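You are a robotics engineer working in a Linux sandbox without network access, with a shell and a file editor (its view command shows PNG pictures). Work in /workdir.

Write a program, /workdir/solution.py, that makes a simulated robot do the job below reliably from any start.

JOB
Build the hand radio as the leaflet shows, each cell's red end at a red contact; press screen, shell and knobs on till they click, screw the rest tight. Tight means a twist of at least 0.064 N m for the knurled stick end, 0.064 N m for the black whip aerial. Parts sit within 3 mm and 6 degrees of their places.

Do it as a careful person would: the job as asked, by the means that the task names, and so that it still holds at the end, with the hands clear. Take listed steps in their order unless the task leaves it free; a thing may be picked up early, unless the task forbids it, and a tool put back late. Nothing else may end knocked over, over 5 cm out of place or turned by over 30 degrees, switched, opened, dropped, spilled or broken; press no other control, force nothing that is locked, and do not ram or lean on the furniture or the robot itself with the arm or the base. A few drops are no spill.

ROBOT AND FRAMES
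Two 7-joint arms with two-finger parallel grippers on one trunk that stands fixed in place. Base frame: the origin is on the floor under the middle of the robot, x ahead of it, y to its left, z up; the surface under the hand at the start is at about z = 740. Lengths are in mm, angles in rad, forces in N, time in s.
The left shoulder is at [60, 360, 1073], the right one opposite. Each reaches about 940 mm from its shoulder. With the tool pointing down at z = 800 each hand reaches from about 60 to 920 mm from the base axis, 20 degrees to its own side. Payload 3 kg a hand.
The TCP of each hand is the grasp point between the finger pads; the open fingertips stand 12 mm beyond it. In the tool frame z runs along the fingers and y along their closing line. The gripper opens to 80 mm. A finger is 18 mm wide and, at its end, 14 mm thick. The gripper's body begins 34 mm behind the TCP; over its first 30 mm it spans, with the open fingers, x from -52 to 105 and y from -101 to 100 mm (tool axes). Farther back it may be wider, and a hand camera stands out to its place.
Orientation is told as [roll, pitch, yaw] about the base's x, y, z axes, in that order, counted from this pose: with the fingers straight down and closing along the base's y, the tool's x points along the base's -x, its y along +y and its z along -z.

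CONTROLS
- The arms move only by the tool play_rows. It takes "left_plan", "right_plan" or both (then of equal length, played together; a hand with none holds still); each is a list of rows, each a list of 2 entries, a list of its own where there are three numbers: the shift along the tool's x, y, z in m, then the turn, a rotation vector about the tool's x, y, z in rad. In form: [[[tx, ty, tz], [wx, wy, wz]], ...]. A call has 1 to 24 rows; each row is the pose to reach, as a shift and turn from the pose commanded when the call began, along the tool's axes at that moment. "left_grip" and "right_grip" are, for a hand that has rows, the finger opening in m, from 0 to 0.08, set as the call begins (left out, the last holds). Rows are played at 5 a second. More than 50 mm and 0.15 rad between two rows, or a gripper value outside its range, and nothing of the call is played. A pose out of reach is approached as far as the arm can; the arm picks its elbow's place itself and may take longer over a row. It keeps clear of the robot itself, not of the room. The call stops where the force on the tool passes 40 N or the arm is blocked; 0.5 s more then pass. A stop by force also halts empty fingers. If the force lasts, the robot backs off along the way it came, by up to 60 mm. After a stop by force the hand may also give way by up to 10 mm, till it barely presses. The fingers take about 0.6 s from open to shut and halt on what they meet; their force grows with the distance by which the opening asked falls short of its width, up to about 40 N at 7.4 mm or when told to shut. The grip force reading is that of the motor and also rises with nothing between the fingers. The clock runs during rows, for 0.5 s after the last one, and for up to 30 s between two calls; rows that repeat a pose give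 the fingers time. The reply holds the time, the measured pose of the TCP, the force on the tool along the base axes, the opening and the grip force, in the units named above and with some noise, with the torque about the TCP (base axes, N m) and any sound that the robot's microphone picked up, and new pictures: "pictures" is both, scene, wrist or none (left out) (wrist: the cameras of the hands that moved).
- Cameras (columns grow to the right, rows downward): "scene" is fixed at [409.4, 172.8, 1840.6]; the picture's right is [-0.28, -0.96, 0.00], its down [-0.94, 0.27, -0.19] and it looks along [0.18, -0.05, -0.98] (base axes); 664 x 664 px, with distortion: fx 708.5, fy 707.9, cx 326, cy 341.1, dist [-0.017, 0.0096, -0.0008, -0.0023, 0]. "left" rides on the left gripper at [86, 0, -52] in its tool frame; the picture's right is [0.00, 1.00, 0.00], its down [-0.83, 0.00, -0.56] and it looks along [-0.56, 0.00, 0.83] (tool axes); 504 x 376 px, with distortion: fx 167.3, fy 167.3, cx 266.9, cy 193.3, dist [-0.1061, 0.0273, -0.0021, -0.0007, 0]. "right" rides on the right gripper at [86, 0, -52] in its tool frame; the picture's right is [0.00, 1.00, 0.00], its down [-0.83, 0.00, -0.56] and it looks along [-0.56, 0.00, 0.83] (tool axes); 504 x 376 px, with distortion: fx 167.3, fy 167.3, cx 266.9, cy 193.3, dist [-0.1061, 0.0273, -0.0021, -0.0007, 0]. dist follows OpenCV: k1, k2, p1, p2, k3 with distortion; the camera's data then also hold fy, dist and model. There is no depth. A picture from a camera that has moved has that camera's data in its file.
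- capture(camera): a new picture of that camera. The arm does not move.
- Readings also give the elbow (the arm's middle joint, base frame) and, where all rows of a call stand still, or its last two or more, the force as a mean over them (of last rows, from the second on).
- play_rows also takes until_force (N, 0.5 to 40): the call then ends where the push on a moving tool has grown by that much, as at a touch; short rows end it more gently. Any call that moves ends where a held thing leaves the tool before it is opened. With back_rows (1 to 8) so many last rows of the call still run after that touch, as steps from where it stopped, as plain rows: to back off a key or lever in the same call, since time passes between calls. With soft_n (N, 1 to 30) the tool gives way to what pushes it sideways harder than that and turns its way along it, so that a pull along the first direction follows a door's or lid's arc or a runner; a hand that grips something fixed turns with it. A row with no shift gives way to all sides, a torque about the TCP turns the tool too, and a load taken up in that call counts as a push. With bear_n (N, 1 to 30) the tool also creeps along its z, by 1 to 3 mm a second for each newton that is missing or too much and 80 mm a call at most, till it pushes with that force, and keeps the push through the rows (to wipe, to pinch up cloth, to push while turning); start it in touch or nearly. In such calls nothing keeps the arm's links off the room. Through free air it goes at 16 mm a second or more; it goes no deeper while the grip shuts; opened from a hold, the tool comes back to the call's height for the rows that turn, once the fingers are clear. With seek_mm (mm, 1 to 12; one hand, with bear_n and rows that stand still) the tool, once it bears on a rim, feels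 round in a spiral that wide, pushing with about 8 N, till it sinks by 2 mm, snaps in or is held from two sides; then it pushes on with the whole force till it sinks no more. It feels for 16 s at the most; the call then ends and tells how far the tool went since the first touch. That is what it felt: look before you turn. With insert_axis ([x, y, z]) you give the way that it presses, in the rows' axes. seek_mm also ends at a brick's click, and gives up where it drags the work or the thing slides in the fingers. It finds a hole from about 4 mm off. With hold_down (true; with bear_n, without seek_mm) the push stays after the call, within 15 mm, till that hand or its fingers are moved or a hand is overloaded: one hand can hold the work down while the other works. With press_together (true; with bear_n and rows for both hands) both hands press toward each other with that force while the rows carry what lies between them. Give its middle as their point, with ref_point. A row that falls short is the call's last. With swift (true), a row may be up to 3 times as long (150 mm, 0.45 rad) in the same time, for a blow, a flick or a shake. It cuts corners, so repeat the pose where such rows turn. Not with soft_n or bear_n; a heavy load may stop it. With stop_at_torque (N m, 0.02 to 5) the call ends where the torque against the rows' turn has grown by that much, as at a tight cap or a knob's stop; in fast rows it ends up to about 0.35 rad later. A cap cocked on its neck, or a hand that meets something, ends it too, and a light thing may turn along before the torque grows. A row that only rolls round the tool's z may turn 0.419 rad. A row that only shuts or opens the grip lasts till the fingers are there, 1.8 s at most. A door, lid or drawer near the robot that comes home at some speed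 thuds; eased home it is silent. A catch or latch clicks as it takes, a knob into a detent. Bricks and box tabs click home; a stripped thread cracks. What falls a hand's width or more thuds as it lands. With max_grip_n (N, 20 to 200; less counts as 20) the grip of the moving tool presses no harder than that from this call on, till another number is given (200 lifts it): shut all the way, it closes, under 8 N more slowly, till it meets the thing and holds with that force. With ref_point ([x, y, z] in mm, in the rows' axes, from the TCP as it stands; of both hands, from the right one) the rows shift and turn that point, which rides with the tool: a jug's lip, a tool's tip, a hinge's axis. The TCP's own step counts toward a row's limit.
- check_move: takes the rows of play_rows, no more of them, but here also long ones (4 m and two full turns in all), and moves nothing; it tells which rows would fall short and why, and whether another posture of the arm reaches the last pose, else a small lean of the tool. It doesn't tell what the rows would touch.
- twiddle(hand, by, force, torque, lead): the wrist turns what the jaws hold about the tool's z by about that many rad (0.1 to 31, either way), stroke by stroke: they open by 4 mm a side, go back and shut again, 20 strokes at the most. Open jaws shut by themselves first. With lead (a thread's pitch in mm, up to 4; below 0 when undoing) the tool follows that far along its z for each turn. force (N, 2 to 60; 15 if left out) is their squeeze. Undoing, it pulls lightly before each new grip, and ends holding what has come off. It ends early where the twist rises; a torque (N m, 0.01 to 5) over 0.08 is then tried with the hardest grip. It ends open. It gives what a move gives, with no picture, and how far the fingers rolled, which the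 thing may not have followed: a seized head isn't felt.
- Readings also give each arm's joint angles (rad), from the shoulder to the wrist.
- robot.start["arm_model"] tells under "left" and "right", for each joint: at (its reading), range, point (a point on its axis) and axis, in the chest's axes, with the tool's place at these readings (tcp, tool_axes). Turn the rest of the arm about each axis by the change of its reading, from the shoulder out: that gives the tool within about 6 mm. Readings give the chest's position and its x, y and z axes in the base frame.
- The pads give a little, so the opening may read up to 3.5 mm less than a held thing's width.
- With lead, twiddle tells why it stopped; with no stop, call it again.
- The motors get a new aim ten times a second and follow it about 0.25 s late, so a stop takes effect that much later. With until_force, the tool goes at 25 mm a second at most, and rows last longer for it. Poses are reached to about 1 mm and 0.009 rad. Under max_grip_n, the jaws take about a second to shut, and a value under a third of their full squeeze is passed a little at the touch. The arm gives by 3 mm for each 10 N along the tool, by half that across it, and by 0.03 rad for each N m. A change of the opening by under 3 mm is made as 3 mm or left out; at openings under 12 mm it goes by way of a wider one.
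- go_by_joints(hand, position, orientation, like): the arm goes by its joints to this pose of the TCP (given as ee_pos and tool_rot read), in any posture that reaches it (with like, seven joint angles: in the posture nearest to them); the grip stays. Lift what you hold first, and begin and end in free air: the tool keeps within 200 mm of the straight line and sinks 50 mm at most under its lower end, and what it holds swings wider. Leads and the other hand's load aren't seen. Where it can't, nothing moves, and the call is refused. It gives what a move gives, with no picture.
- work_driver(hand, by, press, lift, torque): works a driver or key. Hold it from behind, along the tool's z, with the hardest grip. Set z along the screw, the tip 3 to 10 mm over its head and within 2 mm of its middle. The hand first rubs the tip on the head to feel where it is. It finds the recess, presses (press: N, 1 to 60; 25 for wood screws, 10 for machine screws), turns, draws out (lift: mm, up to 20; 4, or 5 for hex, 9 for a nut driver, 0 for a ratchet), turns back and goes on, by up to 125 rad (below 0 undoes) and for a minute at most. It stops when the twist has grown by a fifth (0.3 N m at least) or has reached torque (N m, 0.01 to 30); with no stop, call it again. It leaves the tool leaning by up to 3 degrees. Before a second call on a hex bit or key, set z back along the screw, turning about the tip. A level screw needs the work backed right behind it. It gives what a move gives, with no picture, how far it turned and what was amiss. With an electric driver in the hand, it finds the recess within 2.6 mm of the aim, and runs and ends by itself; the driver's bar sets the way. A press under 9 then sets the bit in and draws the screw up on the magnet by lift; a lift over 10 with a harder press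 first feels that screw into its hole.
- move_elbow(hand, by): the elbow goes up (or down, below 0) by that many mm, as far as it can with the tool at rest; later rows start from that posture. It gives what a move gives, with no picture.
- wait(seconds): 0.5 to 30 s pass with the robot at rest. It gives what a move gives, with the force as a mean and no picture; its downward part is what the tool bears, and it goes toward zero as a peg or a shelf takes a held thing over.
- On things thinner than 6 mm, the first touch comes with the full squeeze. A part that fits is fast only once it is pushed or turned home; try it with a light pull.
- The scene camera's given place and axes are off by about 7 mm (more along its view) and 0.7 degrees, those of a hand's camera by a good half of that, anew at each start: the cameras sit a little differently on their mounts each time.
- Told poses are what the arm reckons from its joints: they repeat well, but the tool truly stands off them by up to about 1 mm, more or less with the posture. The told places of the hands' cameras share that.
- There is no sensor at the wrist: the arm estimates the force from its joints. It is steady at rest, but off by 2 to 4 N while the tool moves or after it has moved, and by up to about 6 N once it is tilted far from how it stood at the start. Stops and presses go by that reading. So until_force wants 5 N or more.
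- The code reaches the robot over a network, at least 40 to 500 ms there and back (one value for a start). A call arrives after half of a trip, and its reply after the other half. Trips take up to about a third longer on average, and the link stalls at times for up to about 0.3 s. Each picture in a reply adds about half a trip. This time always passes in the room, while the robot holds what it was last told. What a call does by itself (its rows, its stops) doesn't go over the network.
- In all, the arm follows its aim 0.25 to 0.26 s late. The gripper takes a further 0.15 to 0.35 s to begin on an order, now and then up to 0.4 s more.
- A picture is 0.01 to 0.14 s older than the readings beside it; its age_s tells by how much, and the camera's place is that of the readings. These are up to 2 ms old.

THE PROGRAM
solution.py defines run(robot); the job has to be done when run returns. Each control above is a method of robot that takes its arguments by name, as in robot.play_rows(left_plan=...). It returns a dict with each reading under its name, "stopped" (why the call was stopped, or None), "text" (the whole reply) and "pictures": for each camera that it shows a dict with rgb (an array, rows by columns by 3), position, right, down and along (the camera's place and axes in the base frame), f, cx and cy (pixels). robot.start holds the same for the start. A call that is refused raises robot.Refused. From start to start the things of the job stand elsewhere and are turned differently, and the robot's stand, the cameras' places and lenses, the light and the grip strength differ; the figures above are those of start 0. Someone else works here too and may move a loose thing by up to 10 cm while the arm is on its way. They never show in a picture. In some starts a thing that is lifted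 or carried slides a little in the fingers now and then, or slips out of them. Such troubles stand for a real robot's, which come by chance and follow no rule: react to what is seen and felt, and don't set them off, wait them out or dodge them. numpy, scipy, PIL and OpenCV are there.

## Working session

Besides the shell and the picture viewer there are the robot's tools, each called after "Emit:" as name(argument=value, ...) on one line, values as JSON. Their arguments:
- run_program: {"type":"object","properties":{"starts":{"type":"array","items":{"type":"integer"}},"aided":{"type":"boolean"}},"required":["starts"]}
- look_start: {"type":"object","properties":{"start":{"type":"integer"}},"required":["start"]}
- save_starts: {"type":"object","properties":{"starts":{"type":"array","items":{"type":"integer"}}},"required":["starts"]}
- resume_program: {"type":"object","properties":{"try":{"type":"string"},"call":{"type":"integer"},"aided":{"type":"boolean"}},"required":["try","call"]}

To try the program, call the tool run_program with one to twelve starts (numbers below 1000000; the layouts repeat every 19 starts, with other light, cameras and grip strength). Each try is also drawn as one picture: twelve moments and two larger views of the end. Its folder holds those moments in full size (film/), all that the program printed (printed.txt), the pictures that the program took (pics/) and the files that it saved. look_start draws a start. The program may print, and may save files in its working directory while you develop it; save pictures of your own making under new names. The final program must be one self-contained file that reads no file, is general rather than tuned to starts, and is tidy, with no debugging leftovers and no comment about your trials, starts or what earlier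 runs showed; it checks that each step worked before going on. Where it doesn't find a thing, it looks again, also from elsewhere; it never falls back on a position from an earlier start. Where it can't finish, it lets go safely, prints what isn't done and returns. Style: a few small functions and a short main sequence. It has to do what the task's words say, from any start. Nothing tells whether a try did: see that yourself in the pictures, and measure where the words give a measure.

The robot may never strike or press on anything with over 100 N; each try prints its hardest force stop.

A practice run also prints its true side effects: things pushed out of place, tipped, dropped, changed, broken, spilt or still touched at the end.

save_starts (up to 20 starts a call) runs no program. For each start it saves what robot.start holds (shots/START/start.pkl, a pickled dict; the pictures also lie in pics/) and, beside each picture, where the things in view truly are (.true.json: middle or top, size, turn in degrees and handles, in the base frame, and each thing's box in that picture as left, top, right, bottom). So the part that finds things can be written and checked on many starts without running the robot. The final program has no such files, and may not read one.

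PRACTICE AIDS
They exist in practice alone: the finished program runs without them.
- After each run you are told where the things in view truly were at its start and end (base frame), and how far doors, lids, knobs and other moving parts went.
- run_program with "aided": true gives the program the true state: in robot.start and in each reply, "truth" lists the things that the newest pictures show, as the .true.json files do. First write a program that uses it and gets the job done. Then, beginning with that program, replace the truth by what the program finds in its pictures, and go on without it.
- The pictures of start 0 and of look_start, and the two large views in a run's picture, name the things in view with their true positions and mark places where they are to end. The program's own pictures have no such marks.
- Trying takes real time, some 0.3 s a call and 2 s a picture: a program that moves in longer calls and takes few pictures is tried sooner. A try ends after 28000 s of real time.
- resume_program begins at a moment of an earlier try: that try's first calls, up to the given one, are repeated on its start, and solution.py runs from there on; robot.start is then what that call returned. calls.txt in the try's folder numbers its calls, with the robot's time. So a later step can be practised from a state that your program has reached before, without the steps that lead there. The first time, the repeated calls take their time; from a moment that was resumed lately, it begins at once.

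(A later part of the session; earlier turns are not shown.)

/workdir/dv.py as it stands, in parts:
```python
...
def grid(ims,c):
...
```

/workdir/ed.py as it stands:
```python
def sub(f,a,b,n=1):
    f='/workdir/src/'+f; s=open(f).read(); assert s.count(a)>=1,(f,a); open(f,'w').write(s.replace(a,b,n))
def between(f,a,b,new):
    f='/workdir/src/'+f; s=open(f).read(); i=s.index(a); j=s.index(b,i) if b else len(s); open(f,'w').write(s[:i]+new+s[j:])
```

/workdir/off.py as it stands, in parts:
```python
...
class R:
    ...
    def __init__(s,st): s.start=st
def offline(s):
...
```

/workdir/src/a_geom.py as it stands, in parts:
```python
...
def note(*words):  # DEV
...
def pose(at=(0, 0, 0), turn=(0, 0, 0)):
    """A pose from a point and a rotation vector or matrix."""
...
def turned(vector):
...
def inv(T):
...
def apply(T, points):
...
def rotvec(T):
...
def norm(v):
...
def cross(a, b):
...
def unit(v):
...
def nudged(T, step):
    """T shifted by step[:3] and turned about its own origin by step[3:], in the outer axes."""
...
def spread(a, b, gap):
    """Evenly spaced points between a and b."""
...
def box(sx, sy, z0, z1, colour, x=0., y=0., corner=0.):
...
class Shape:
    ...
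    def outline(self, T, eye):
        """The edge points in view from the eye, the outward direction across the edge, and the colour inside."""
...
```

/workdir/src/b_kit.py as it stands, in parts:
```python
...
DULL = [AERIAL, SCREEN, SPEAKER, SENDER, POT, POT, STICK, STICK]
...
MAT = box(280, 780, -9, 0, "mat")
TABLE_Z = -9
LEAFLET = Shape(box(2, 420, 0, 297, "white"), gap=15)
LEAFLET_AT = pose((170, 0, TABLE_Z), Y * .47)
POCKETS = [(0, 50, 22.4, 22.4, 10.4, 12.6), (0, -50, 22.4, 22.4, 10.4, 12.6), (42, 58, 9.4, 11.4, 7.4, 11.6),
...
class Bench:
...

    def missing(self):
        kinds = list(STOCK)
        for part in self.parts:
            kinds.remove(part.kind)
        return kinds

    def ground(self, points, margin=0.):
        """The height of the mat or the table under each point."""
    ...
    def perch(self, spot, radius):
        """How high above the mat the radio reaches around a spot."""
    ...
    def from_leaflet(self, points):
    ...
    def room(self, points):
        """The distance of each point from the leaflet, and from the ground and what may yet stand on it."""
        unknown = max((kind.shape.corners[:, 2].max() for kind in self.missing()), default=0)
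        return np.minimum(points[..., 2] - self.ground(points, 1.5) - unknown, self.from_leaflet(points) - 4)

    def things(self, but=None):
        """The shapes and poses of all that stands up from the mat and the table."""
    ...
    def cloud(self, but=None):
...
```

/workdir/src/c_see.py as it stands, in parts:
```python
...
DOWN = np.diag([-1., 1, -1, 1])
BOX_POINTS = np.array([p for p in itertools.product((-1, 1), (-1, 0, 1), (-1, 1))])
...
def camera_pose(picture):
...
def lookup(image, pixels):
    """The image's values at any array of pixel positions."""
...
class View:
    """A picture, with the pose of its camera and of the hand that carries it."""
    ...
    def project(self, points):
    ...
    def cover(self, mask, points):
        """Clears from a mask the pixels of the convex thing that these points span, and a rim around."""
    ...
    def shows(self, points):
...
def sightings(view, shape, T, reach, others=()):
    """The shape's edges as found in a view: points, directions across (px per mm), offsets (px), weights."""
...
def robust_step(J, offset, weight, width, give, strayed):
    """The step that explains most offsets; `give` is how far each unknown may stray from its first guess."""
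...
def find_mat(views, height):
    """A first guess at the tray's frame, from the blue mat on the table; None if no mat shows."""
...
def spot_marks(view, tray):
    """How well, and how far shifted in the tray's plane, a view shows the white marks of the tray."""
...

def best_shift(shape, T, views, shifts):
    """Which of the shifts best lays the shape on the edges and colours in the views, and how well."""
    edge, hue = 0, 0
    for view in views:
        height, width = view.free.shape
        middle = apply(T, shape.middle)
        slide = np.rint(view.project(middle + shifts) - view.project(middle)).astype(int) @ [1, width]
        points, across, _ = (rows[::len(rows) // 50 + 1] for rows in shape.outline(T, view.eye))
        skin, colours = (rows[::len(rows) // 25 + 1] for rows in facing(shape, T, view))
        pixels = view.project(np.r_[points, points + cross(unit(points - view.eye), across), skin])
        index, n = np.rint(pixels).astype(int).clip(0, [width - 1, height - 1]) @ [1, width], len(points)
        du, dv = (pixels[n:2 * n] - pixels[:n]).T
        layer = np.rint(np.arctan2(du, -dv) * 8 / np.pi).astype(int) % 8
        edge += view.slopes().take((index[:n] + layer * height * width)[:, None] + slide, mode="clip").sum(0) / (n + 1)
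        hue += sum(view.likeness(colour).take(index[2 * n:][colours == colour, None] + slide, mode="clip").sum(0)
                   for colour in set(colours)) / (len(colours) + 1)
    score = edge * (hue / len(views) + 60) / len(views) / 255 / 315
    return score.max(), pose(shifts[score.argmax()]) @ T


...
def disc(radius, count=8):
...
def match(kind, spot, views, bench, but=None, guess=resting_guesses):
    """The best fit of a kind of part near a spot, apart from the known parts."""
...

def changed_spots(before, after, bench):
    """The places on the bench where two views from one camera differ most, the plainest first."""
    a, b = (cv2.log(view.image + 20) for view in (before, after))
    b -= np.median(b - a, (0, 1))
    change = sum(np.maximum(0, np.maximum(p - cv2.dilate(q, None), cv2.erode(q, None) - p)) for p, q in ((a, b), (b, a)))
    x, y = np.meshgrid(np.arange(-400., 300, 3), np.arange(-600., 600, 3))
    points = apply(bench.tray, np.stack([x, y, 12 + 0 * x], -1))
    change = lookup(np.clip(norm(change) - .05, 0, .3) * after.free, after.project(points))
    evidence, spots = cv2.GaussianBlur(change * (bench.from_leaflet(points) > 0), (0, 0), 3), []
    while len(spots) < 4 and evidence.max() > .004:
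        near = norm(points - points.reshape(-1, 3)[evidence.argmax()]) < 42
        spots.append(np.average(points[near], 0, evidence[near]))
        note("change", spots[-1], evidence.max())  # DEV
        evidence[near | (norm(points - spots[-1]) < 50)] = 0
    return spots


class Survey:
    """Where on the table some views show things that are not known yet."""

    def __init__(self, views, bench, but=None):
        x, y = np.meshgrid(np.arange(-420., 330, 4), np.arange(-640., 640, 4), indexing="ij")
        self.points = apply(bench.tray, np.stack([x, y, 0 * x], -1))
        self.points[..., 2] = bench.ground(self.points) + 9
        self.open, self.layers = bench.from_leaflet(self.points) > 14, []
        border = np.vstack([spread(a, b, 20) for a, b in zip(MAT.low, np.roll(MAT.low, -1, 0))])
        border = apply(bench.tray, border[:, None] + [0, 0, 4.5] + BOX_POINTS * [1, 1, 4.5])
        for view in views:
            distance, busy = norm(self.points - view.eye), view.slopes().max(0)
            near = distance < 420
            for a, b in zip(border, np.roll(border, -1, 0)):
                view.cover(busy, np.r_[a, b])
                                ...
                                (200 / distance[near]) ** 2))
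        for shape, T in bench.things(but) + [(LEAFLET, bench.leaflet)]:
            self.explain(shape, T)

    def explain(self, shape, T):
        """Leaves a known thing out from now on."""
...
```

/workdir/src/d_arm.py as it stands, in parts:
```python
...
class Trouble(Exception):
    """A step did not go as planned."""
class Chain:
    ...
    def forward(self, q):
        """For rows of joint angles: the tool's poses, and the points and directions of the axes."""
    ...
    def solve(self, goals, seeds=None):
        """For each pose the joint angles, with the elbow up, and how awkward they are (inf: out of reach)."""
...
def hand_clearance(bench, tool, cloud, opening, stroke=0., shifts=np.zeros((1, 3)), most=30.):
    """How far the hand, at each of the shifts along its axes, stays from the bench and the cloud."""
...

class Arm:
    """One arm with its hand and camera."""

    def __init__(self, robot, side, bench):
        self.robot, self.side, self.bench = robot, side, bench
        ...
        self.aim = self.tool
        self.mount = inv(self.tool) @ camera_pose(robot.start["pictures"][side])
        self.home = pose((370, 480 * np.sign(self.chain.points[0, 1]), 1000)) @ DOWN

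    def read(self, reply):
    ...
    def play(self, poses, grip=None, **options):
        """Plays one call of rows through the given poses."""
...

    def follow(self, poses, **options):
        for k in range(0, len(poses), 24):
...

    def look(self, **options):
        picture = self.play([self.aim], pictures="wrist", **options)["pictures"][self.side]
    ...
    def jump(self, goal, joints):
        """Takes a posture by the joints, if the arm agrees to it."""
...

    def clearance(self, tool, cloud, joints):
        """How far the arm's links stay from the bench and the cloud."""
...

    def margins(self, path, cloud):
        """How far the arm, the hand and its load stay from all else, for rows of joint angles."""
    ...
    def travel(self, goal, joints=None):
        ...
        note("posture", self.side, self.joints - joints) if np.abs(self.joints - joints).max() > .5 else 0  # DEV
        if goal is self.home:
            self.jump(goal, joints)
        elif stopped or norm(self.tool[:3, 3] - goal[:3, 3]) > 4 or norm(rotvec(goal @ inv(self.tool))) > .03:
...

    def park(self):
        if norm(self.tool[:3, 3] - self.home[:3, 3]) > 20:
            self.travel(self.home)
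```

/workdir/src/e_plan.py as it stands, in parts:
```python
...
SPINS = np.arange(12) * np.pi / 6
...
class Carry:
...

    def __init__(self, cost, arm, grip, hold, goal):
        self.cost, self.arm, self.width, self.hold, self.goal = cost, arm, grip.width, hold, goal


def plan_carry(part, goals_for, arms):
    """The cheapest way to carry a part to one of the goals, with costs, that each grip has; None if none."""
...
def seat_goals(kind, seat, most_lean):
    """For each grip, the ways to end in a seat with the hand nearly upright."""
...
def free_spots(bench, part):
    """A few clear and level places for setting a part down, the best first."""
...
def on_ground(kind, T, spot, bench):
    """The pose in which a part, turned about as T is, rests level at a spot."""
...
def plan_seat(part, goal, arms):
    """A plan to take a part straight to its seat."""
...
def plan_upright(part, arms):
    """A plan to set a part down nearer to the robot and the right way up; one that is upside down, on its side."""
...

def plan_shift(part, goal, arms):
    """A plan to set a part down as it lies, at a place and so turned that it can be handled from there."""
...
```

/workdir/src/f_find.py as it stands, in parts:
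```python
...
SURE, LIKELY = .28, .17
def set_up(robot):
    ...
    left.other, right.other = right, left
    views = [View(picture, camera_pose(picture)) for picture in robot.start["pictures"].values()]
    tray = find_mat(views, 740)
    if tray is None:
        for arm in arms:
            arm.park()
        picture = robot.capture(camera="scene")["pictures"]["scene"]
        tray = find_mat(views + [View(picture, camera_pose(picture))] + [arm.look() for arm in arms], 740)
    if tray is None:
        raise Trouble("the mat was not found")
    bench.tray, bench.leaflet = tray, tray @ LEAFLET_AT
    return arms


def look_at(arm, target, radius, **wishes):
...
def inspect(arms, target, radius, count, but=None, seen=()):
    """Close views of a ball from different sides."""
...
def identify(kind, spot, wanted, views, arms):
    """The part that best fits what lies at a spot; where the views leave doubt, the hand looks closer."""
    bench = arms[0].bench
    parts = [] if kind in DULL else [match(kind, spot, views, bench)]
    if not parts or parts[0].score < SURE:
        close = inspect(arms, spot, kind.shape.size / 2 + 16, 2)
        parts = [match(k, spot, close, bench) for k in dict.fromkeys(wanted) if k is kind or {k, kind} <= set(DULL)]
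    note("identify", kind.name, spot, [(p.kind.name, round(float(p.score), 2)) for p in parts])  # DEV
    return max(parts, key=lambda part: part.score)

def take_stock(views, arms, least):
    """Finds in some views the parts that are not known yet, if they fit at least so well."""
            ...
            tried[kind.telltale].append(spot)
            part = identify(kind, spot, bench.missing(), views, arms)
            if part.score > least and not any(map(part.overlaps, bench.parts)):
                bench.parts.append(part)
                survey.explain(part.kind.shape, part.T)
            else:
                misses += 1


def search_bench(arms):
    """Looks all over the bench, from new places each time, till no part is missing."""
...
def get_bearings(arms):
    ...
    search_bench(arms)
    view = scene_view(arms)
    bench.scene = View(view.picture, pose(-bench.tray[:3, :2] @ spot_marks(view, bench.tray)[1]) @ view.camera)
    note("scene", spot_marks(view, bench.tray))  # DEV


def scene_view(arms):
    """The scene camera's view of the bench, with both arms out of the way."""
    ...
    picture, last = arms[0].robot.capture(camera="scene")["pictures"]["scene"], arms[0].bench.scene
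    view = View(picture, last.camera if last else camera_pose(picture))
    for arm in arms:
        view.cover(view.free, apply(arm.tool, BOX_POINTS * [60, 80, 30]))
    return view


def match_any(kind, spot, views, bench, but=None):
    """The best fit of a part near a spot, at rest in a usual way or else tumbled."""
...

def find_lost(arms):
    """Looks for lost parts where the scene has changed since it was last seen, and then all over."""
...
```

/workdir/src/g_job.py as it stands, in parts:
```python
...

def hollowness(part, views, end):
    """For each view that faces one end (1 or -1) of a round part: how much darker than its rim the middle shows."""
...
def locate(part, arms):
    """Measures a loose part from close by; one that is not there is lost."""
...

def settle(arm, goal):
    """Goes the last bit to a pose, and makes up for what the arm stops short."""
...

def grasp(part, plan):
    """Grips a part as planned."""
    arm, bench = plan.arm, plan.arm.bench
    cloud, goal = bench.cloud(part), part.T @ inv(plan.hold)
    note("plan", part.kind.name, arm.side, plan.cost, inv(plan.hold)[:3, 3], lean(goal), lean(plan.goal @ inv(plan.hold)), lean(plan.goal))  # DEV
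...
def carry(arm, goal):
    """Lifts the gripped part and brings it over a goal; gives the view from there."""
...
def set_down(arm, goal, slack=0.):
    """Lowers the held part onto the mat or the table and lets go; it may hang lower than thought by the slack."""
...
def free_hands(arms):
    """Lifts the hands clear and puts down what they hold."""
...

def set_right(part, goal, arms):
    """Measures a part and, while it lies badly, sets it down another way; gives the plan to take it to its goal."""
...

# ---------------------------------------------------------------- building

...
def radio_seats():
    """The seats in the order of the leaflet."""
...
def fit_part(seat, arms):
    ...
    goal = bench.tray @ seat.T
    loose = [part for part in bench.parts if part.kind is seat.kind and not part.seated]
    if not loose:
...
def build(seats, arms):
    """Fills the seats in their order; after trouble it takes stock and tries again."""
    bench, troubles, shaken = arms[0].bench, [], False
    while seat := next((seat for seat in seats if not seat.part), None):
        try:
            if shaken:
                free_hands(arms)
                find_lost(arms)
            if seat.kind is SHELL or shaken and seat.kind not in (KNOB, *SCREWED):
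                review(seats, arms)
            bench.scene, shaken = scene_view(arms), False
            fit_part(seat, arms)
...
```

```bash
cd /workdir; cat > e1.py <<'E'
from ed import *
# ---- room
sub('b_kit.py','TABLE_Z = -9\n','TABLE_Z = -9\nTABLE = box(790, 1220, -40, TABLE_Z, "wood", x=-20, y=15)\n')
sub('b_kit.py','''        """The distance of each point from the leaflet, and from the ground and what may yet stand on it."""
        unknown = max((kind.shape.corners[:, 2].max() for kind in self.missing()), default=0)
        return np.minimum(points[..., 2] - self.ground(points, 1.5) - unknown, self.from_leaflet(points) - 4)
''','''        """The distance of each point from the leaflet, the walls, and the ground with what may yet stand on it."""
        unknown = max((kind.shape.corners[:, 2].max() for kind in self.missing()), default=0)
        walls = np.min(TABLE.low[0, :2] + 25 - apply(inv(self.tray), points)[..., :2], -1)
        return np.min([points[..., 2] - self.ground(points, 1.5) - unknown, self.from_leaflet(points) - 4, walls], 0)

    def table(self, gap):
        """A grid of points a little above the table, the mat and the radio, and which of them are not too far out."""
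        x, y = np.meshgrid(*(np.arange(a, b, gap) for a, b in zip(TABLE.low[2, :2], TABLE.low[0, :2])), indexing="ij")
        points = apply(self.tray, np.stack([x, y, 0 * x], -1))
        points[..., 2] = self.ground(points) + 9
        over = (np.abs(x) < 62) & (np.abs(y) < 90)
        points[over, 2] += [.7 * self.perch(point, 8) for point in points[over]]
        return points, (self.from_leaflet(points) > 8) & (x < 300) & (np.abs(y - 15) < 590)
''')
sub('b_kit.py','''    def missing(self):''','''    def loose(self):
        return [part for part in self.parts if not part.seated]

    def missing(self):''')
# ---- shift scores
sub('c_see.py','''def best_shift(shape, T, views, shifts):
    """Which of the shifts best lays the shape on the edges and colours in the views, and how well."""''','''def shift_scores(shape, T, views, shifts):
    """How well each of the shifts lays the shape on the edges and colours in the views."""''')
sub('c_see.py','''    score = edge * (hue / len(views) + 60) / len(views) / 255 / 315
    return score.max(), pose(shifts[score.argmax()]) @ T
''','''    return edge * (hue / len(views) + 60) / len(views) / 255 / 315


def best_shift(shape, T, views, shifts):
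    scores = shift_scores(shape, T, views, shifts)
    return scores.max(), pose(shifts[scores.argmax()]) @ T
''')
between('c_see.py','def changed_spots(','class Survey:','''def aligned(view, bench):
    """A distant view with its camera shifted, so that it shows the parts where they are known to be."""
    shifts = disc(40, 26) @ view.camera[:3, :3].T
    scores = sum(shift_scores(part.kind.shape, part.T, [view], shifts) * part.kind.shape.size ** .5
                 * view.shows(part.middle) for part in bench.parts)
    note("scene", shifts[np.argmax(scores)], np.max(scores), np.median(scores))  # DEV
    return View(view.picture, pose(-shifts[np.argmax(scores)]) @ view.camera)


def changed_spots(before, after, points, shown):
    """The places in a grid of points where two views from one camera differ most, the plainest first."""
    a, b = (cv2.log(view.image + 20) for view in (before, after))
    b -= np.median(b - a, (0, 1))
    change = sum(np.maximum(0, np.maximum(p - cv2.dilate(q, None), cv2.erode(q, None) - p)) for p, q in ((a, b), (b, a)))
    change = lookup(np.clip(norm(change) - .05, 0, .3) * after.free, after.project(points))
    evidence, spots = cv2.GaussianBlur(change * shown, (0, 0), 3), []
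    while len(spots) < 8 and evidence.max() > max(.008, .04 * change.max()):
        near = norm((points - points.reshape(-1, 3)[evidence.argmax()])[..., :2]) < 42
        spots.append(np.average(points[near], 0, evidence[near]))
        note("change", spots[-1], evidence.max())  # DEV
        evidence[near | (norm(points - spots[-1]) < 50)] = 0
    return spots


''')
sub('c_see.py','''        x, y = np.meshgrid(np.arange(-420., 330, 4), np.arange(-640., 640, 4), indexing="ij")
        self.points = apply(bench.tray, np.stack([x, y, 0 * x], -1))
        self.points[..., 2] = bench.ground(self.points) + 9
        self.open, self.layers = bench.from_leaflet(self.points) > 14, []
''','''        (self.points, self.open), self.layers = bench.table(4), []
''')
sub('c_see.py','def __init__(self, views, bench, but=None):','def __init__(self, views, bench):')
sub('c_see.py','bench.things(but) + [(LEAFLET','bench.things() + [(LEAFLET')
# ---- arm
sub('d_arm.py','''        self.home = pose((370, 480 * np.sign(self.chain.points[0, 1]), 1000)) @ DOWN
''','''        self.home, self.parked = self.tool, self.body(self.joints)
''')
between('d_arm.py','    def follow(','    def look(','''    def follow(self, stops, step=48., **options):
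        """Moves the tool straight from pose to pose."""
        rows = []
        for a, b in zip([self.aim] + stops, stops):
            way = np.r_[b[:3, 3] - a[:3, 3], rotvec(b @ inv(a))]
            n = int(max(norm(way[:3]) / step, norm(way[3:]) / .145)) + 1
            rows += [nudged(a, way * k / n) for k in range(1, n + 1)]
        for k in range(0, len(rows), 24):
            reply = self.play(rows[k:k + 24], **options)
            if reply["stopped"]:
                break
        return reply

    def line(self, goal, step=25., **options):
        return self.follow([goal], step, **options)

''')
between('d_arm.py','    def clearance(','    def margins(','''    def body(self, joints):
        """Points along the middle of the upper arm, the forearm and the hand."""
        (tool,), (points,), _ = self.chain.forward(joints[None])
        hand = apply(tool, [-207 * Z, -140 * Z, (0, 45, -70), (0, -45, -70), (50, 0, -50)])
        return np.r_[spread(points[1], points[3], 60), spread(points[3], points[4], 60), points[4:5], hand]

    def clearance(self, tool, cloud, joints):
        """How far the forearm and the wrist stay from the bench, the cloud and the other arm."""
        points = self.chain.forward(joints[None])[1][0]
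        links = np.r_[spread(points[3], points[4], 60), points[4:5], apply(tool, [-207 * Z, -150 * Z])]
        return min(self.bench.room(links).min(), norm(links[:, None] - cloud[::8]).min(),
                   norm(links[:, None] - self.other.parked).min() - 85) - 68

    def choose_home(self, eye):
        """Picks a place to wait at, on the arm's own side, where it hides little of the bench from an eye."""
        points, bench = self.bench.table(40)[0].reshape(-1, 3), self.bench
        weights = np.exp(-norm(apply(inv(bench.tray), points) / [250, 400, np.inf]) ** 2)
        homes = [pose((x, y * np.sign(self.chain.points[0, 1]), bench.tray[2, 3] + z)) @ DOWN
                 for x in (250, 370, 500) for y in (300, 380, 460) for z in (250, 400, 550)]
        options = [(np.average(shaded(self.body(q), eye, points), weights=weights) + .1 * cramp
                    + norm(np.abs(T[:3, 3]) - (330, 480, 1000)) / 6000, T, q)
                   for T, q, cramp in zip(homes, *self.chain.solve(homes))
                   if hand_clearance(bench, T, np.empty((0, 3)), 80) > 10]
        _, self.home, joints = min(options, key=lambda option: option[0])
        self.parked = self.body(joints)

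''')
sub('d_arm.py','''class Arm:
''','''def shaded(body, eye, points):
    """Whether an arm, given by points along its middle, stands between each point and the eye."""
    rays, body = unit(points - eye)[..., None, :], body - eye
    return np.any((norm(cross(rays, body)) < 72) & (np.sum(rays * body, -1) > 0), -1)


class Arm:
''')
between('d_arm.py','        if goal is self.home:\n            self.jump','    def park(','''        if goal is self.home or not stopped and not self.is_at(goal) and self.margins(
                np.linspace(self.joints, joints, 15), self.bench.cloud(self.held)).min() > 5:
            self.jump(goal, joints)
        if goal is not self.home and not self.is_at(goal):
            raise Trouble(f"the {self.side} arm did not get to where it was sent")

    def is_at(self, goal):
        return norm(self.tool[:3, 3] - goal[:3, 3]) < 4 and norm(rotvec(goal @ inv(self.tool))) < .03

''')
sub('d_arm.py','if norm(self.tool[:3, 3] - self.home[:3, 3]) > 20:','if not self.is_at(self.home):')
# ---- find
sub('f_find.py','''    views = [View(picture, camera_pose(picture)) for picture in robot.start["pictures"].values()]
    tray = find_mat(views, 740)
    if tray is None:
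        for arm in arms:
            arm.park()
''','''    views = [View(picture, camera_pose(picture)) for picture in robot.start["pictures"].values()]
    tray, eye = find_mat(views, 740), np.array(robot.start["pictures"]["scene"]["position"])
    if tray is None:
        for arm in arms:
            arm.choose_home(eye)
            arm.park()
''')
sub('f_find.py','''    bench.tray, bench.leaflet = tray, tray @ LEAFLET_AT
''','''    bench.tray, bench.leaflet = tray, tray @ LEAFLET_AT
    for arm in arms:
        arm.choose_home(eye)
''')
sub('f_find.py','''    view = scene_view(arms)
    bench.scene = View(view.picture, pose(-bench.tray[:3, :2] @ spot_marks(view, bench.tray)[1]) @ view.camera)
    note("scene", spot_marks(view, bench.tray))  # DEV
''','''    bench.scene = aligned(scene_view(arms), bench)
''')
sub('f_find.py','''    view = View(picture, last.camera if last else camera_pose(picture))
    for arm in arms:
        view.cover(view.free, apply(arm.tool, BOX_POINTS * [60, 80, 30]))
    return view
''','''    return View(picture, last.camera if last else camera_pose(picture))
''')
E
python e1.py; cat > t18.py <<'E'
from off import *
import c_see
c_see.note=lambda *w: print('   ',*w)
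ims=[]
for s in range(19):
    t=time.time(); arms=offline(s); b=arms[0].bench; p=arms[0].robot.start['pictures']['scene']; v=View(p,camera_pose(p))
    pts,ok=b.table(20); sh=[shaded(a.parked,v.eye,pts) for a in arms]; core=(np.abs(apply(inv(b.tray),pts)-[-60,0,0])[...,:2]<[230,460]).all(-1)
    print(s,[a.home[:3,3] for a in arms],[round(x[core].mean(),2) for x in sh],round(time.time()-t,1))
    v2=aligned(v,b); im=np.ascontiguousarray(p['rgb'][...,::-1])
    for q in b.parts:
        for u in v2.project(q.kind.shape.outline(q.T,v2.eye)[0]).astype(int):
            if 0<=u.min() and u.max()<664: im[u[1],u[0]]=(0,255,255)
    for u in v2.project(pts[(sh[0]|sh[1])&ok]).astype(int): cv2.circle(im,tuple(map(int,u)),1,(255,0,255),-1)
    if s in (1,2,5,8,10,14,16,18,3): ims.append(im)
cv2.imwrite('v/a.png',grid(ims,3))
E
OMP_NUM_THREADS=1 python t18.py
```

```text
0 [array([ 370.,  460., 1149.]), array([ 370., -460., 1149.])] [np.float64(0.0), np.float64(0.0)] 0.6
    scene [-14.18  -5.51  -2.31] 53.583076581246075 6.964645383912962
1 [array([ 370.,  380., 1149.]), array([ 370., -460., 1299.])] [np.float64(0.0), np.float64(0.0)] 0.6
    scene [ 6.65 -3.95  1.3 ] 43.122885339802565 8.673312097150573
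2 [array([ 370.,  460., 1149.]), array([ 500., -460., 1299.])] [np.float64(0.0), np.float64(0.0)] 0.6
    scene [-1.66  8.63  6.77] 45.76230932032652 8.163653470440106
3 [array([ 370.,  380., 1149.]), array([ 370., -460., 1149.])] [np.float64(0.0), np.float64(0.0)] 0.6
    scene [-6.16 -9.09 -1.61] 50.91202345579897 7.627486491024267
4 [array([ 370.,  460., 1149.]), array([ 370., -300., 1299.])] [np.float64(0.0), np.float64(0.0)] 0.6
    scene [ -1.11  -7.1  -10.11] 46.997468577057724 7.800777487192179
5 [array([ 370.,  460., 1149.]), array([ 370., -460., 1149.])] [np.float64(0.0), np.float64(0.0)] 0.7
    scene [13.7  -2.03 -0.  ] 42.39308548552649 7.449069577195257
6 [array([ 370.,  460., 1149.]), array([ 370., -460., 1149.])] [np.float64(0.0), np.float64(0.0)] 0.6
    scene [-5.51  5.27 -1.02] 47.75109940324864 7.28348125737904
7 [array([ 370.,  460., 1149.]), array([ 370., -460., 1149.])] [np.float64(0.0), np.float64(0.0)] 0.6
    scene [13.6  -6.35  4.58] 46.72789114070626 8.356769694118901
8 [array([ 370.,  460., 1149.]), array([ 370., -380., 1299.])] [np.float64(0.0), np.float64(0.0)] 0.7
    scene [12.75 -1.56 10.12] 47.26981138777008 6.532584826011026
9 [array([ 370.,  460., 1149.]), array([ 370., -460., 1149.])] [np.float64(0.0), np.float64(0.0)] 0.7
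    scene [-8.09 -7.22 -2.8 ] 41.44507921926377 5.375193894285605
10 [array([ 370.,  460., 1149.]), array([ 370., -460., 1149.])] [np.float64(0.0), np.float64(0.0)] 0.6
    scene [ -4.53   2.54 -11.26] 52.62527890200901 10.386184299990989
11 [array([ 370.,  460., 1149.]), array([ 370., -460., 1149.])] [np.float64(0.0), np.float64(0.0)] 0.7
    scene [-12.     5.15  -4.34] 47.61351674178565 7.698760616467906
12 [array([ 370.,  380., 1149.]), array([ 250., -460., 1299.])] [np.float64(0.0), np.float64(0.02)] 0.7
    scene [-2.81 -9.87 -4.49] 43.225965016114515 6.817431494342112
13 [array([ 370.,  460., 1149.]), array([ 370., -460., 1149.])] [np.float64(0.0), np.float64(0.0)] 0.7
    scene [12.45  1.34  3.7 ] 55.3348297996541 7.46676424162253
14 [array([ 370.,  460., 1149.]), array([ 370., -460., 1149.])] [np.float64(0.0), np.float64(0.0)] 0.7
    scene [10.55  1.8  19.25] 36.705237863064745 9.25062828542189
15 [array([ 370.,  460., 1149.]), array([ 370., -460., 1149.])] [np.float64(0.0), np.float64(0.0)] 0.7
    scene [-7.47 -6.8  -4.04] 46.87459879639549 8.95857188018406
16 [array([ 370.,  460., 1149.]), array([ 370., -380., 1149.])] [np.float64(0.0), np.float64(0.0)] 0.6
    scene [-2.44 -1.7  -5.6 ] 59.89758673048112 7.386670791515058
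17 [array([ 370.,  380., 1149.]), array([ 370., -460., 1149.])] [np.float64(0.0), np.float64(0.0)] 0.7
    scene [0.86 3.31 0.36] 62.35813128673924 8.208770426933409
18 [array([ 370.,  460., 1149.]), array([ 250., -300., 1299.])] [np.float64(0.0), np.float64(0.0)] 0.7
    scene [-5.13 -1.85 -4.2 ] 36.975566111931386 6.34269776153191
```

View /workdir/v/a.png

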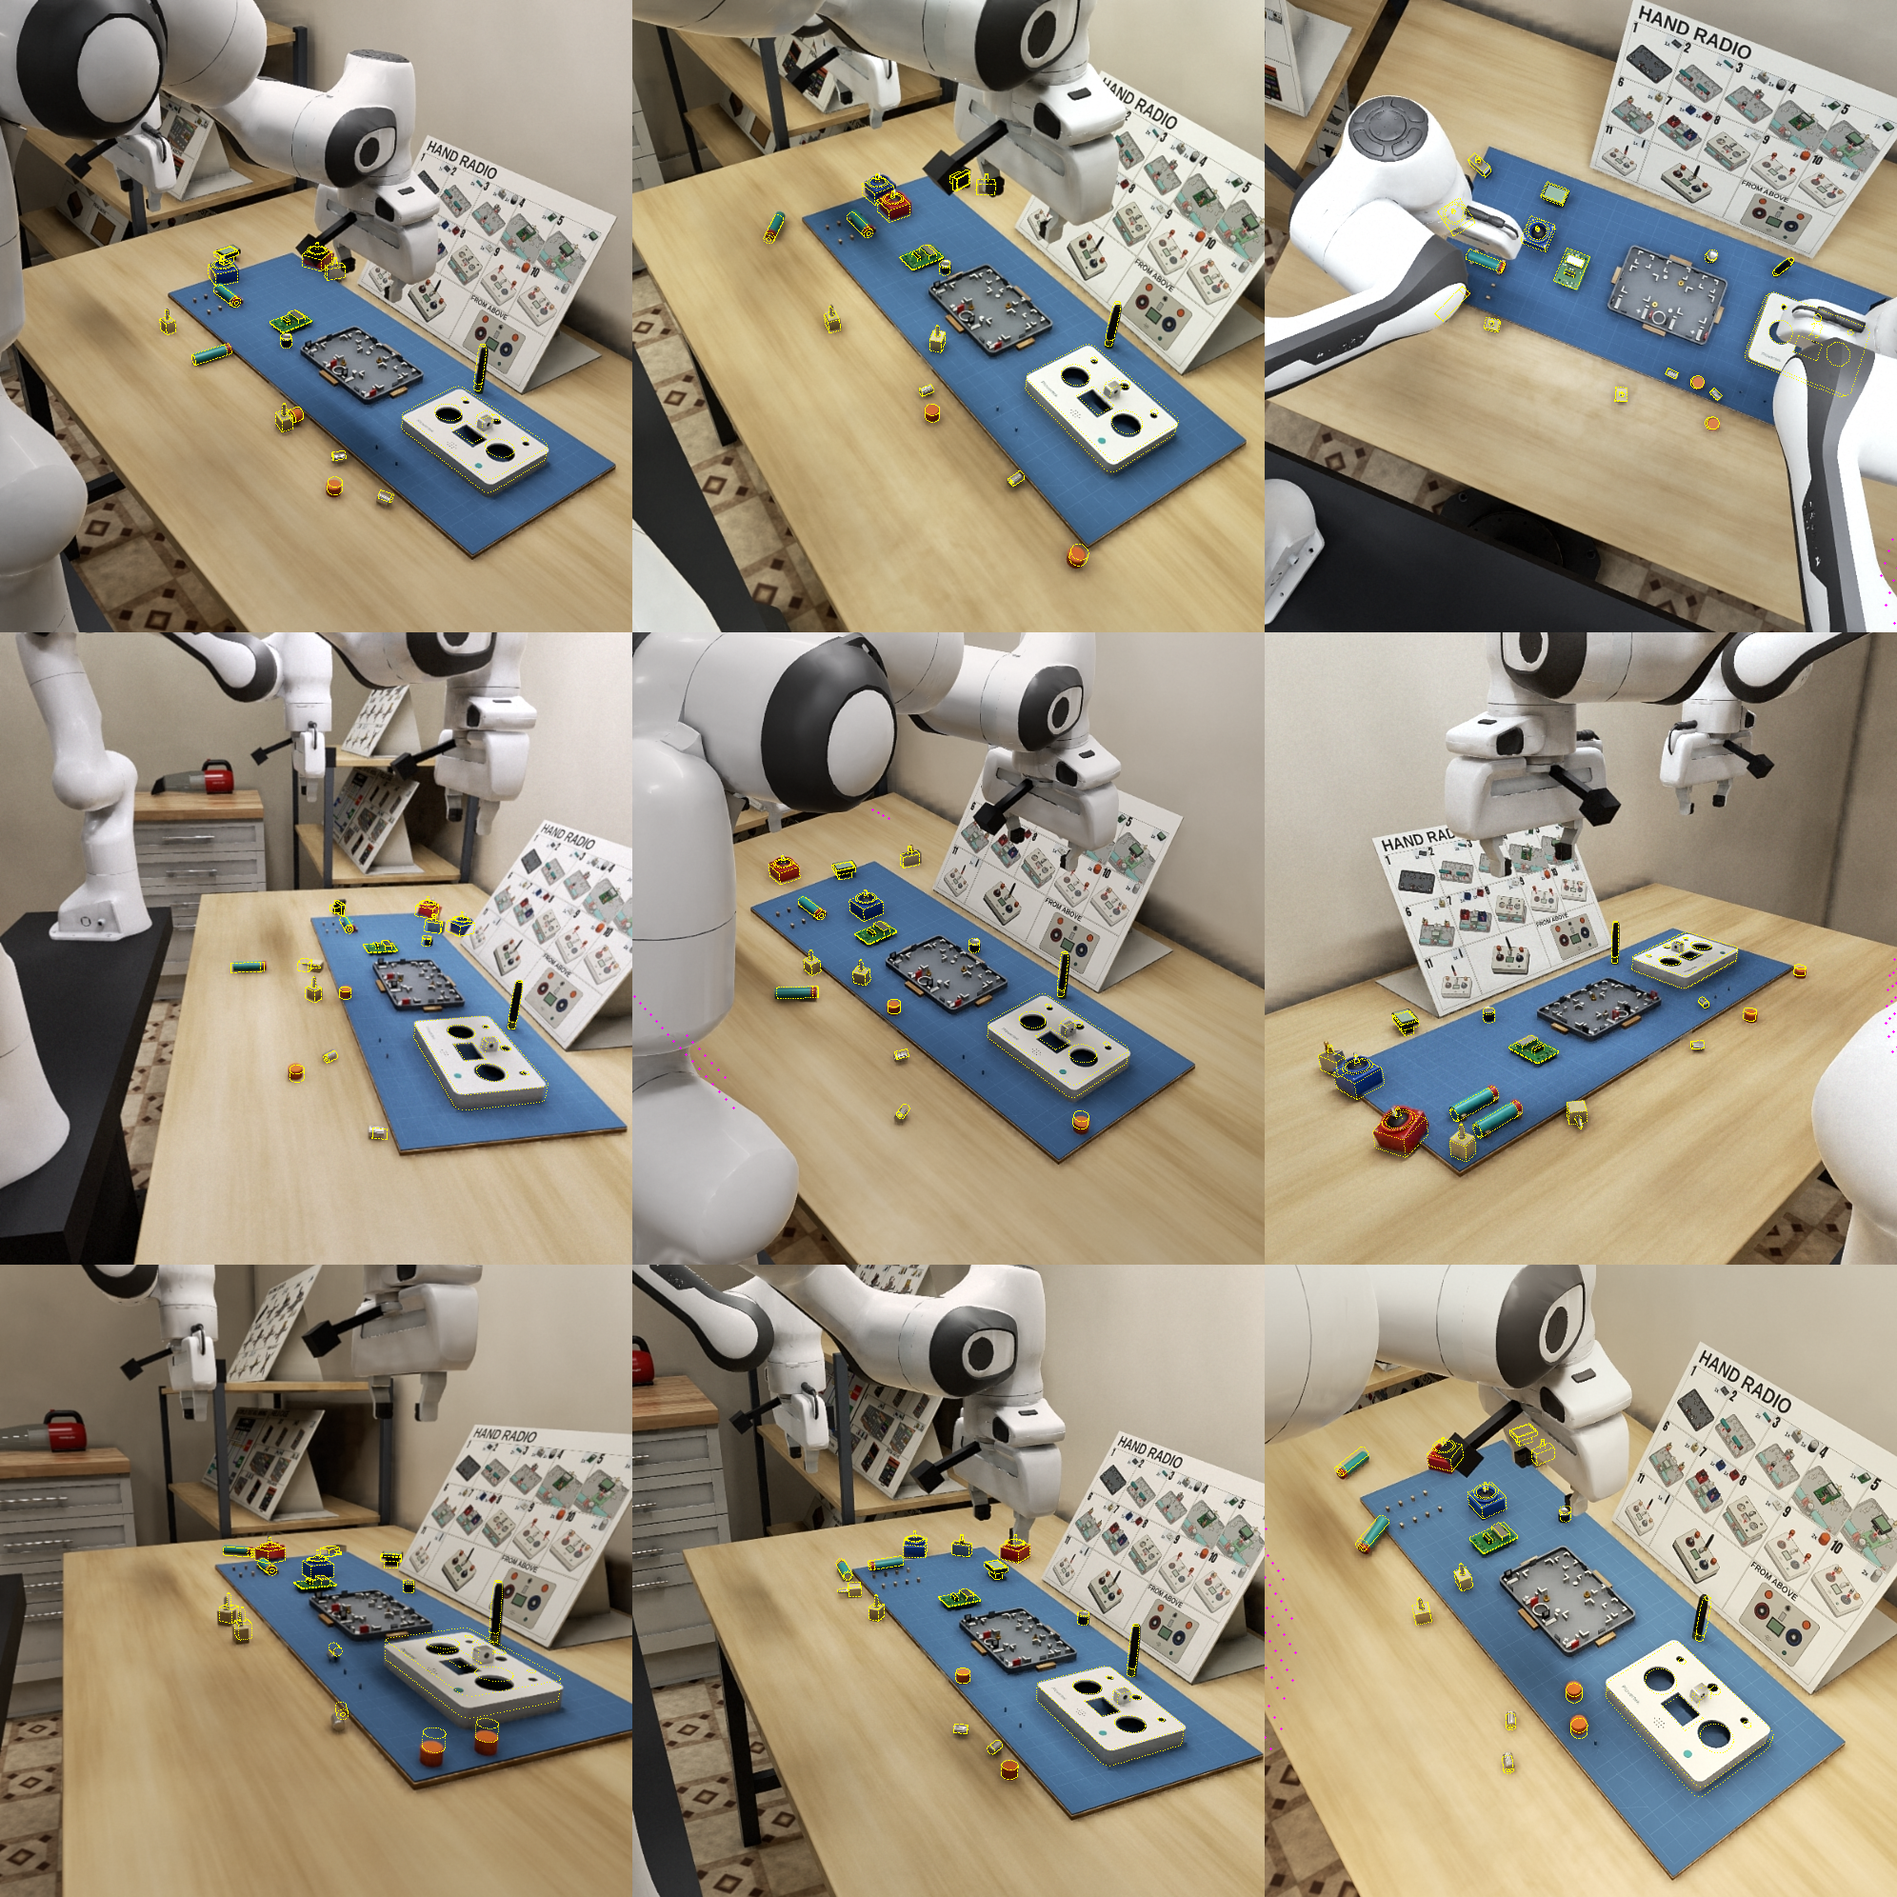

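```bash
cd /workdir; cat > e1.py <<'E'
from ed import *
between('c_see.py','def aligned(','class Survey:','''def aligned(view, bench):
    """A distant view with its camera's pose corrected, so that it shows the parts where they are known to be."""
    turns = disc(.04, 26) @ view.camera[:3, :3].T
    scores = sum(shift_scores(part.kind.shape, part.T, [view], cross(part.middle - view.eye, turns))
                 * part.kind.shape.size ** .5 * view.shows(part.middle) for part in bench.parts)
    view = View(view.picture, nudged(view.camera, np.r_[0, 0, 0, turns[np.argmax(scores)]]))
    for reach in (5, 5, 4, 3, 2, 2):
        found = [sightings(view, part.kind.shape, part.T, reach) for part in bench.parts]
        points, across, offset, weight = map(np.concatenate, zip(*found))
        J = -np.c_[across, cross(points - view.eye, across)]
        view.camera = nudged(view.camera, robust_step(J, offset, weight, reach * .7, np.repeat([3, .005], 3), 0))
    note("scene", np.max(scores), np.median(scores), np.mean(weight * np.exp(-offset ** 2)))  # DEV
    return view


def changes(before, after):
    """For each pixel, 0 to 1: how plainly two views from one camera differ."""
    a, b = (cv2.log(view.image + 20) for view in (before, after))
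    b -= np.median(b - a, (0, 1))
    change = sum(np.maximum(0, np.maximum(p - cv2.dilate(q, None), cv2.erode(q, None) - p)) for p, q in ((a, b), (b, a)))
    return np.clip(norm(change) / .3 - .17, 0, 1) * after.free


def changed_spots(change, view, bench):
    """The places on the bench that have changed most, the plainest first."""
    points, shown = bench.table(3)
    evidence, spots = cv2.GaussianBlur(lookup(change, view.project(points)) * shown, (0, 0), 3), []
    while len(spots) < 7 and evidence.max() > .04:
        near = norm((points - points.reshape(-1, 3)[evidence.argmax()])[..., :2]) < 42
        spots.append(np.average(points[near], 0, evidence[near]))
        note("change", spots[-1], evidence.max())  # DEV
        evidence[near | (norm(points - spots[-1]) < 50)] = 0
    return spots


''')
# move hollowness/find_bore/locate into f_find
s=open('src/g_job.py').read(); i=s.index('def hollowness('); j=s.index('def settle('); block=s[i:j]
open('src/g_job.py','w').write(s[:i]+s[j:])
between('f_find.py','def find_lost(',None,block+'''def find_lost(spots, arms):
    """Looks for lost parts at some spots, and then all over."""
    bench, doubtful = arms[0].bench, []
    for spot in spots:
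        with contextlib.suppress(Trouble):
            kinds = list(dict.fromkeys(bench.missing()))
            views = kinds and inspect(arms, spot, max(kind.shape.size for kind in kinds) / 2 + 16, 3)
            found = [match_any(kind, spot, views, bench) for kind in kinds]
            note("lost", [(p.kind.name, round(float(p.score), 2), p.middle, p.T[2, :3]) for p in found]) if found else 0  # DEV
            admit(found, SURE, bench)
            doubtful += found
    admit(doubtful, LIKELY, bench)
    search_bench(arms)


def keep_track(arms):
    """Finds the parts again that were lost or have moved since the scene camera's last view."""
    bench, view = arms[0].bench, scene_view(arms)
    change = changes(bench.scene, view)
    for part in bench.loose():
        if lookup(change, view.project(apply(part.T, part.kind.shape.dots))).mean() > .15:
            note("stirred", part.kind.name, lookup(change, view.project(apply(part.T, part.kind.shape.dots))).mean())  # DEV
            with contextlib.suppress(Trouble):
                locate(part, arms)
    if bench.missing():
        find_lost(changed_spots(change, view, bench), arms)
    bench.scene = view
''')
sub('f_find.py','''def take_stock(''','''def admit(parts, least, bench):
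    """Adds to the known parts those that are missing, fit at least so well and clash with none; gives how many."""
    count = len(bench.parts)
    for part in sorted(parts, key=lambda part: -part.score):
        if part.score > least and part.kind in bench.missing() and not any(map(part.overlaps, bench.parts)):
            bench.parts.append(part)
    return len(bench.parts) - count


def take_stock(''')
sub('f_find.py','''            part = identify(kind, spot, bench.missing(), views, arms)
            if part.score > least and not any(map(part.overlaps, bench.parts)):
                bench.parts.append(part)
                survey.explain(part.kind.shape, part.T)
            else:
                misses += 1
''','''            if admit([identify(kind, spot, bench.missing(), views, arms)], least, bench):
                survey.explain(bench.parts[-1].kind.shape, bench.parts[-1].T)
            else:
                misses += 1
''')
sub('f_find.py','''    parts = [] if kind in DULL else [match(kind, spot, views, bench)]
    if not parts or parts[0].score < SURE:
        close = inspect(arms, spot, kind.shape.size / 2 + 16, 2)
        parts = [match(k, spot, close, bench) for k in dict.fromkeys(wanted) if k is kind or {k, kind} <= set(DULL)]
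''','''    parts = [match(kind, spot, [] if kind in DULL else views, bench)]
    if parts[0].score < SURE:
        with contextlib.suppress(Trouble):
            close = inspect(arms, spot, kind.shape.size / 2 + 16, 2)
            parts = [match(k, spot, close, bench) for k in dict.fromkeys(wanted) if k is kind or {k, kind} <= set(DULL)]
''')
between('e_plan.py','def plan_shift(',None,'''def plan_shift(part, arms):
    """A plan to set a part down as it lies, at a place and so turned that it can be righted from there."""
    bench, now, fallback = arms[0].bench, part.T, None
    for spot in free_spots(bench, part):
        rests = [on_ground(part.kind, turned(Z * spin) @ now, spot, bench) for spin in SPINS]
        for rest in sorted(rests, key=lambda T: T[0, 2]):
            plan = plan_carry(part, seat_goals(part.kind, pose(.3 * Z) @ rest, .9), arms)
            part.T, fallback = rest, fallback or plan
            handy = plan and plan_upright(part, arms)
            part.T = now
            if handy:
                return plan
    return fallback
''')
sub('e_plan.py','''    def __init__(self, cost, arm, grip, hold, goal):
        self.cost, self.arm, self.width, self.hold, self.goal = cost, arm, grip.width, hold, goal
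''','''    def __init__(self, cost, arm, grip, hold, goal):
        self.cost, self.arm, self.hold, self.goal = cost, arm, hold, goal
        self.part, self.width = grip.part, grip.width
''')
between('g_job.py','def set_right(','# ---------------------------------------------------------------- building','''def plan_relief(part, arms):
    """A plan to set a part down in a better way or, where it is hemmed in, to move a loose neighbour away."""
    near = [other for other in arms[0].bench.loose() if norm(other.middle - part.middle) < 150]
    for mover in sorted(near, key=lambda other: norm(other.middle - part.middle)):
        if mover is not part:
            locate(mover, arms)
        plan = plan_upright(mover, arms) or plan_shift(mover, arms)
        if plan:
            return plan
    raise Trouble(f"there is no way to take the {part.kind.name}")


def set_right(part, goal, arms):
    """Measures a part and sets things right till it can be taken to its goal; gives the plan for that."""
    for _ in range(6):
        locate(part, arms)
        plan = plan_seat(part, goal, arms)
        if plan:
            return plan
        plan = plan_relief(part, arms)
        grasp(plan)
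        carry(plan.arm, plan.goal)
        set_down(plan.arm, plan.goal)
    raise Trouble(f"the {part.kind.name} could not be set right")


''')
sub('g_job.py','''def grasp(part, plan):
    """Grips a part as planned."""
    arm, bench = plan.arm, plan.arm.bench
''','''def grasp(plan):
    """Grips a part as planned."""
    part, arm, bench = plan.part, plan.arm, plan.arm.bench
''')
sub('g_job.py','    grasp(part, plan)\n    if part','    grasp(plan)\n    if part')
sub('g_job.py','loose = [part for part in bench.parts if part.kind is seat.kind and not part.seated]','loose = [part for part in bench.loose() if part.kind is seat.kind]')
sub('g_job.py','''            if shaken:
                free_hands(arms)
                find_lost(arms)
''','''            if shaken:
                free_hands(arms)
            keep_track(arms)
''')
sub('g_job.py','bench.scene, shaken = scene_view(arms), False','shaken = False')
sub('g_job.py','bench, troubles, shaken = arms[0].bench, [], False','troubles, shaken = [], False')
E
python e1.py; cat > t18.py <<'E'
from off import *
import c_see
c_see.note=lambda *w: print('   ',*w)
ims=[]
for s in (1,5,8,14,10,18):
    t=time.time(); arms=offline(s); b=arms[0].bench; p=arms[0].robot.start['pictures']['scene']; v=View(p,camera_pose(p))
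    v2=aligned(v,b); im=np.ascontiguousarray(p['rgb'][...,::-1]); print(s,v2.eye-v.eye,rotvec(v2.camera@inv(v.camera))*57)
    for q in b.parts:
        for u in v2.project(q.kind.shape.outline(q.T,v2.eye)[0]).astype(int):
            if 0<=u.min() and u.max()<664: im[u[1],u[0]]=(0,255,255)
    if s in (14,8): ims.append(im[200:600])
cv2.imwrite('v/a.png',grid(ims,2))
E
OMP_NUM_THREADS=1 python t18.py
cat > t19.py <<'E'
from off import *
for s in map(int,sys.argv[1:]):
    arms=offline(s); b=arms[0].bench; out=[]; t0=time.time(); miss=[k.name for k in b.missing()]
    b.missing=lambda: []
    for seat in radio_seats():
        goal=b.tray@seat.T; L=[p for p in b.loose() if p.kind is seat.kind]
        if not L: continue
        p=min(L,key=lambda p:norm(p.middle-goal[:3,3])); steps=[]
        for _ in range(6):
            pl=plan_seat(p,goal,arms)
            if pl: break
            for mv in sorted([o for o in b.loose() if norm(o.middle-p.middle)<150],key=lambda o:norm(o.middle-p.middle)):
                pl2=plan_upright(mv,arms); k='up'
                if not pl2: pl2=plan_shift(mv,arms); k='shift'
                if pl2: break
            if not pl2: steps.append('FAIL'); break
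            steps.append(f"{k}{'' if mv is p else ':'+mv.kind.name}({pl2.cost:.1f})"); mv.T=on_ground(mv.kind,pl2.goal,apply(pl2.goal,mv.kind.shape.middle),b)
        if steps or pl.cost>2: out.append(f"{seat.kind.name} {' '.join(steps)} {pl and round(pl.cost,1)}")
        p.T,p.seated=goal,True
    print(s,round(time.time()-t0),miss,out,flush=True)
E
(OMP_NUM_THREADS=1 python t19.py 0 1 2 3 4 5 6 7 8 9 > v/o1.txt 2>&1 & OMP_NUM_THREADS=1 python t19.py 10 11 12 13 14 15 16 17 18 > v/o2.txt 2>&1; wait); cat v/o1.txt v/o2.txt
```

```text
    scene 47.74642018750956 6.0767923375423605 0.6259480739660492
1 [5.84 9.11 0.32] [-0.45 -0.08  0.6 ]
    scene 50.59800395997388 7.675490863205241 0.5873495453810448
5 [-2.21 -4.58  0.2 ] [-0.02 -0.02  0.9 ]
    scene 52.484103566030825 4.851199848354508 0.7073766713463099
8 [  4.96  11.36 -13.21] [-0.32  0.11  0.45]
    scene 46.29636148052059 9.467382417153317 0.6326628339298358
14 [ 6.93 12.89 -3.69] [-0.81  0.9   0.37]
    scene 57.866969987523866 10.292743590186113 0.6504422838835316
10 [9.19 1.18 3.3 ] [-0.73  0.31  0.02]
    scene 39.36976514898348 6.151083833513789 0.6371473618561184
18 [ -5.57 -10.94   9.36] [ 0.4  -0.2  -0.36]
0 49 [] ['cell up(2.0) 1.5', 'sender shift(3.0) up(2.5) 0.5', 'board  2.3', 'blue gimbal up(1.7) 1.8', 'stick end shift(0.4) up(3.7) 0.2', 'stick end FAIL None']
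1 20 [] ['sender up(0.9) 0.6', 'board  2.3', 'red gimbal  2.9', 'blue gimbal  3.3', 'knob up(4.0) 0.6', 'stick end up(4.6) 0.2', 'stick end shift(2.2) up(3.8) 0.2']
2 20 [] ['board  2.3', 'screen shift(1.2) up(2.4) 1.0', 'stick end up(3.9) 0.2', 'stick end up(3.7) 0.2']
3 15 [] ['board  2.3', 'stick end up(3.5) 0.2', 'stick end up(3.6) 0.2']
4 24 [] ['sender up(3.7) 0.5', 'board  2.3', 'pot up(2.9) 0.5', 'stick end up(3.3) 0.2', 'stick end shift(4.9) up(3.8) 0.2']
5 20 [] ['board  2.3', 'screen up(2.2) 0.9', 'pot up(3.5) 0.6', 'blue gimbal  3.0', 'stick end up(3.1) 0.2', 'stick end shift(0.2) up(3.8) 0.2']
6 40 [] ['speaker  2.0', 'board  2.3', 'screen shift(4.7) up(2.8) 1.0', 'blue gimbal up(2.4) 1.8', 'stick end up(3.5) 0.2', 'stick end FAIL None']
7 38 [] ['board  2.3', 'pot up(2.3) 0.6', 'stick end up(3.8) 0.2', 'stick end FAIL None']
8 17 [] ['board  2.3', 'stick end up(3.7) 0.2', 'stick end up(3.5) 0.2']
9 14 [] ['board  2.3', 'red gimbal up(1.5) 1.8', 'stick end up(3.4) 0.2', 'stick end up(3.4) 0.2']
10 20 [] ['board  2.3', 'screen  2.6', 'pot up(2.3) 0.6', 'stick end shift(0.3) up(3.9) 0.2', 'stick end up(3.6) 0.2']
11 39 [] ['sender up:speaker(0.2) FAIL None', 'board  2.3', 'stick end up(3.6) 0.2', 'stick end up(3.4) 0.2']
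12 15 [] ['board  2.3', 'pot up(2.5) 0.7', 'stick end up(3.4) 0.2', 'stick end up(3.6) 0.2']
13 14 [] ['board  2.3', 'screen up(3.6) 0.9', 'stick end up(3.4) 0.2', 'stick end up(3.8) 0.2']
14 35 [] ['sender up(3.8) 0.6', 'board  2.3', 'stick end up(4.1) 0.2', 'stick end FAIL None']
15 30 [] ['board  2.3', 'screen up:red gimbal(1.0) up(1.9) 1.0', 'knob up(2.9) 0.6', 'stick end shift(0.3) up(3.8) 0.2', 'stick end up(3.7) 0.2', 'aerial up(0.4) 0.2']
16 17 [] ['cell up(0.9) 1.8', 'speaker up(1.0) 1.0', 'board  2.3', 'pot up(2.3) 0.6', 'red gimbal  3.3', 'stick end up(3.1) 0.2', 'stick end up(3.3) 0.2']
17 11 [] ['sender  2.7', 'board  2.3', 'red gimbal  2.8', 'blue gimbal  3.2', 'stick end up(3.5) 0.2', 'stick end up(3.5) 0.2']
18 15 [] ['sender  2.1', 'board  2.3', 'stick end up(3.8) 0.2', 'stick end up(3.5) 0.2']
```

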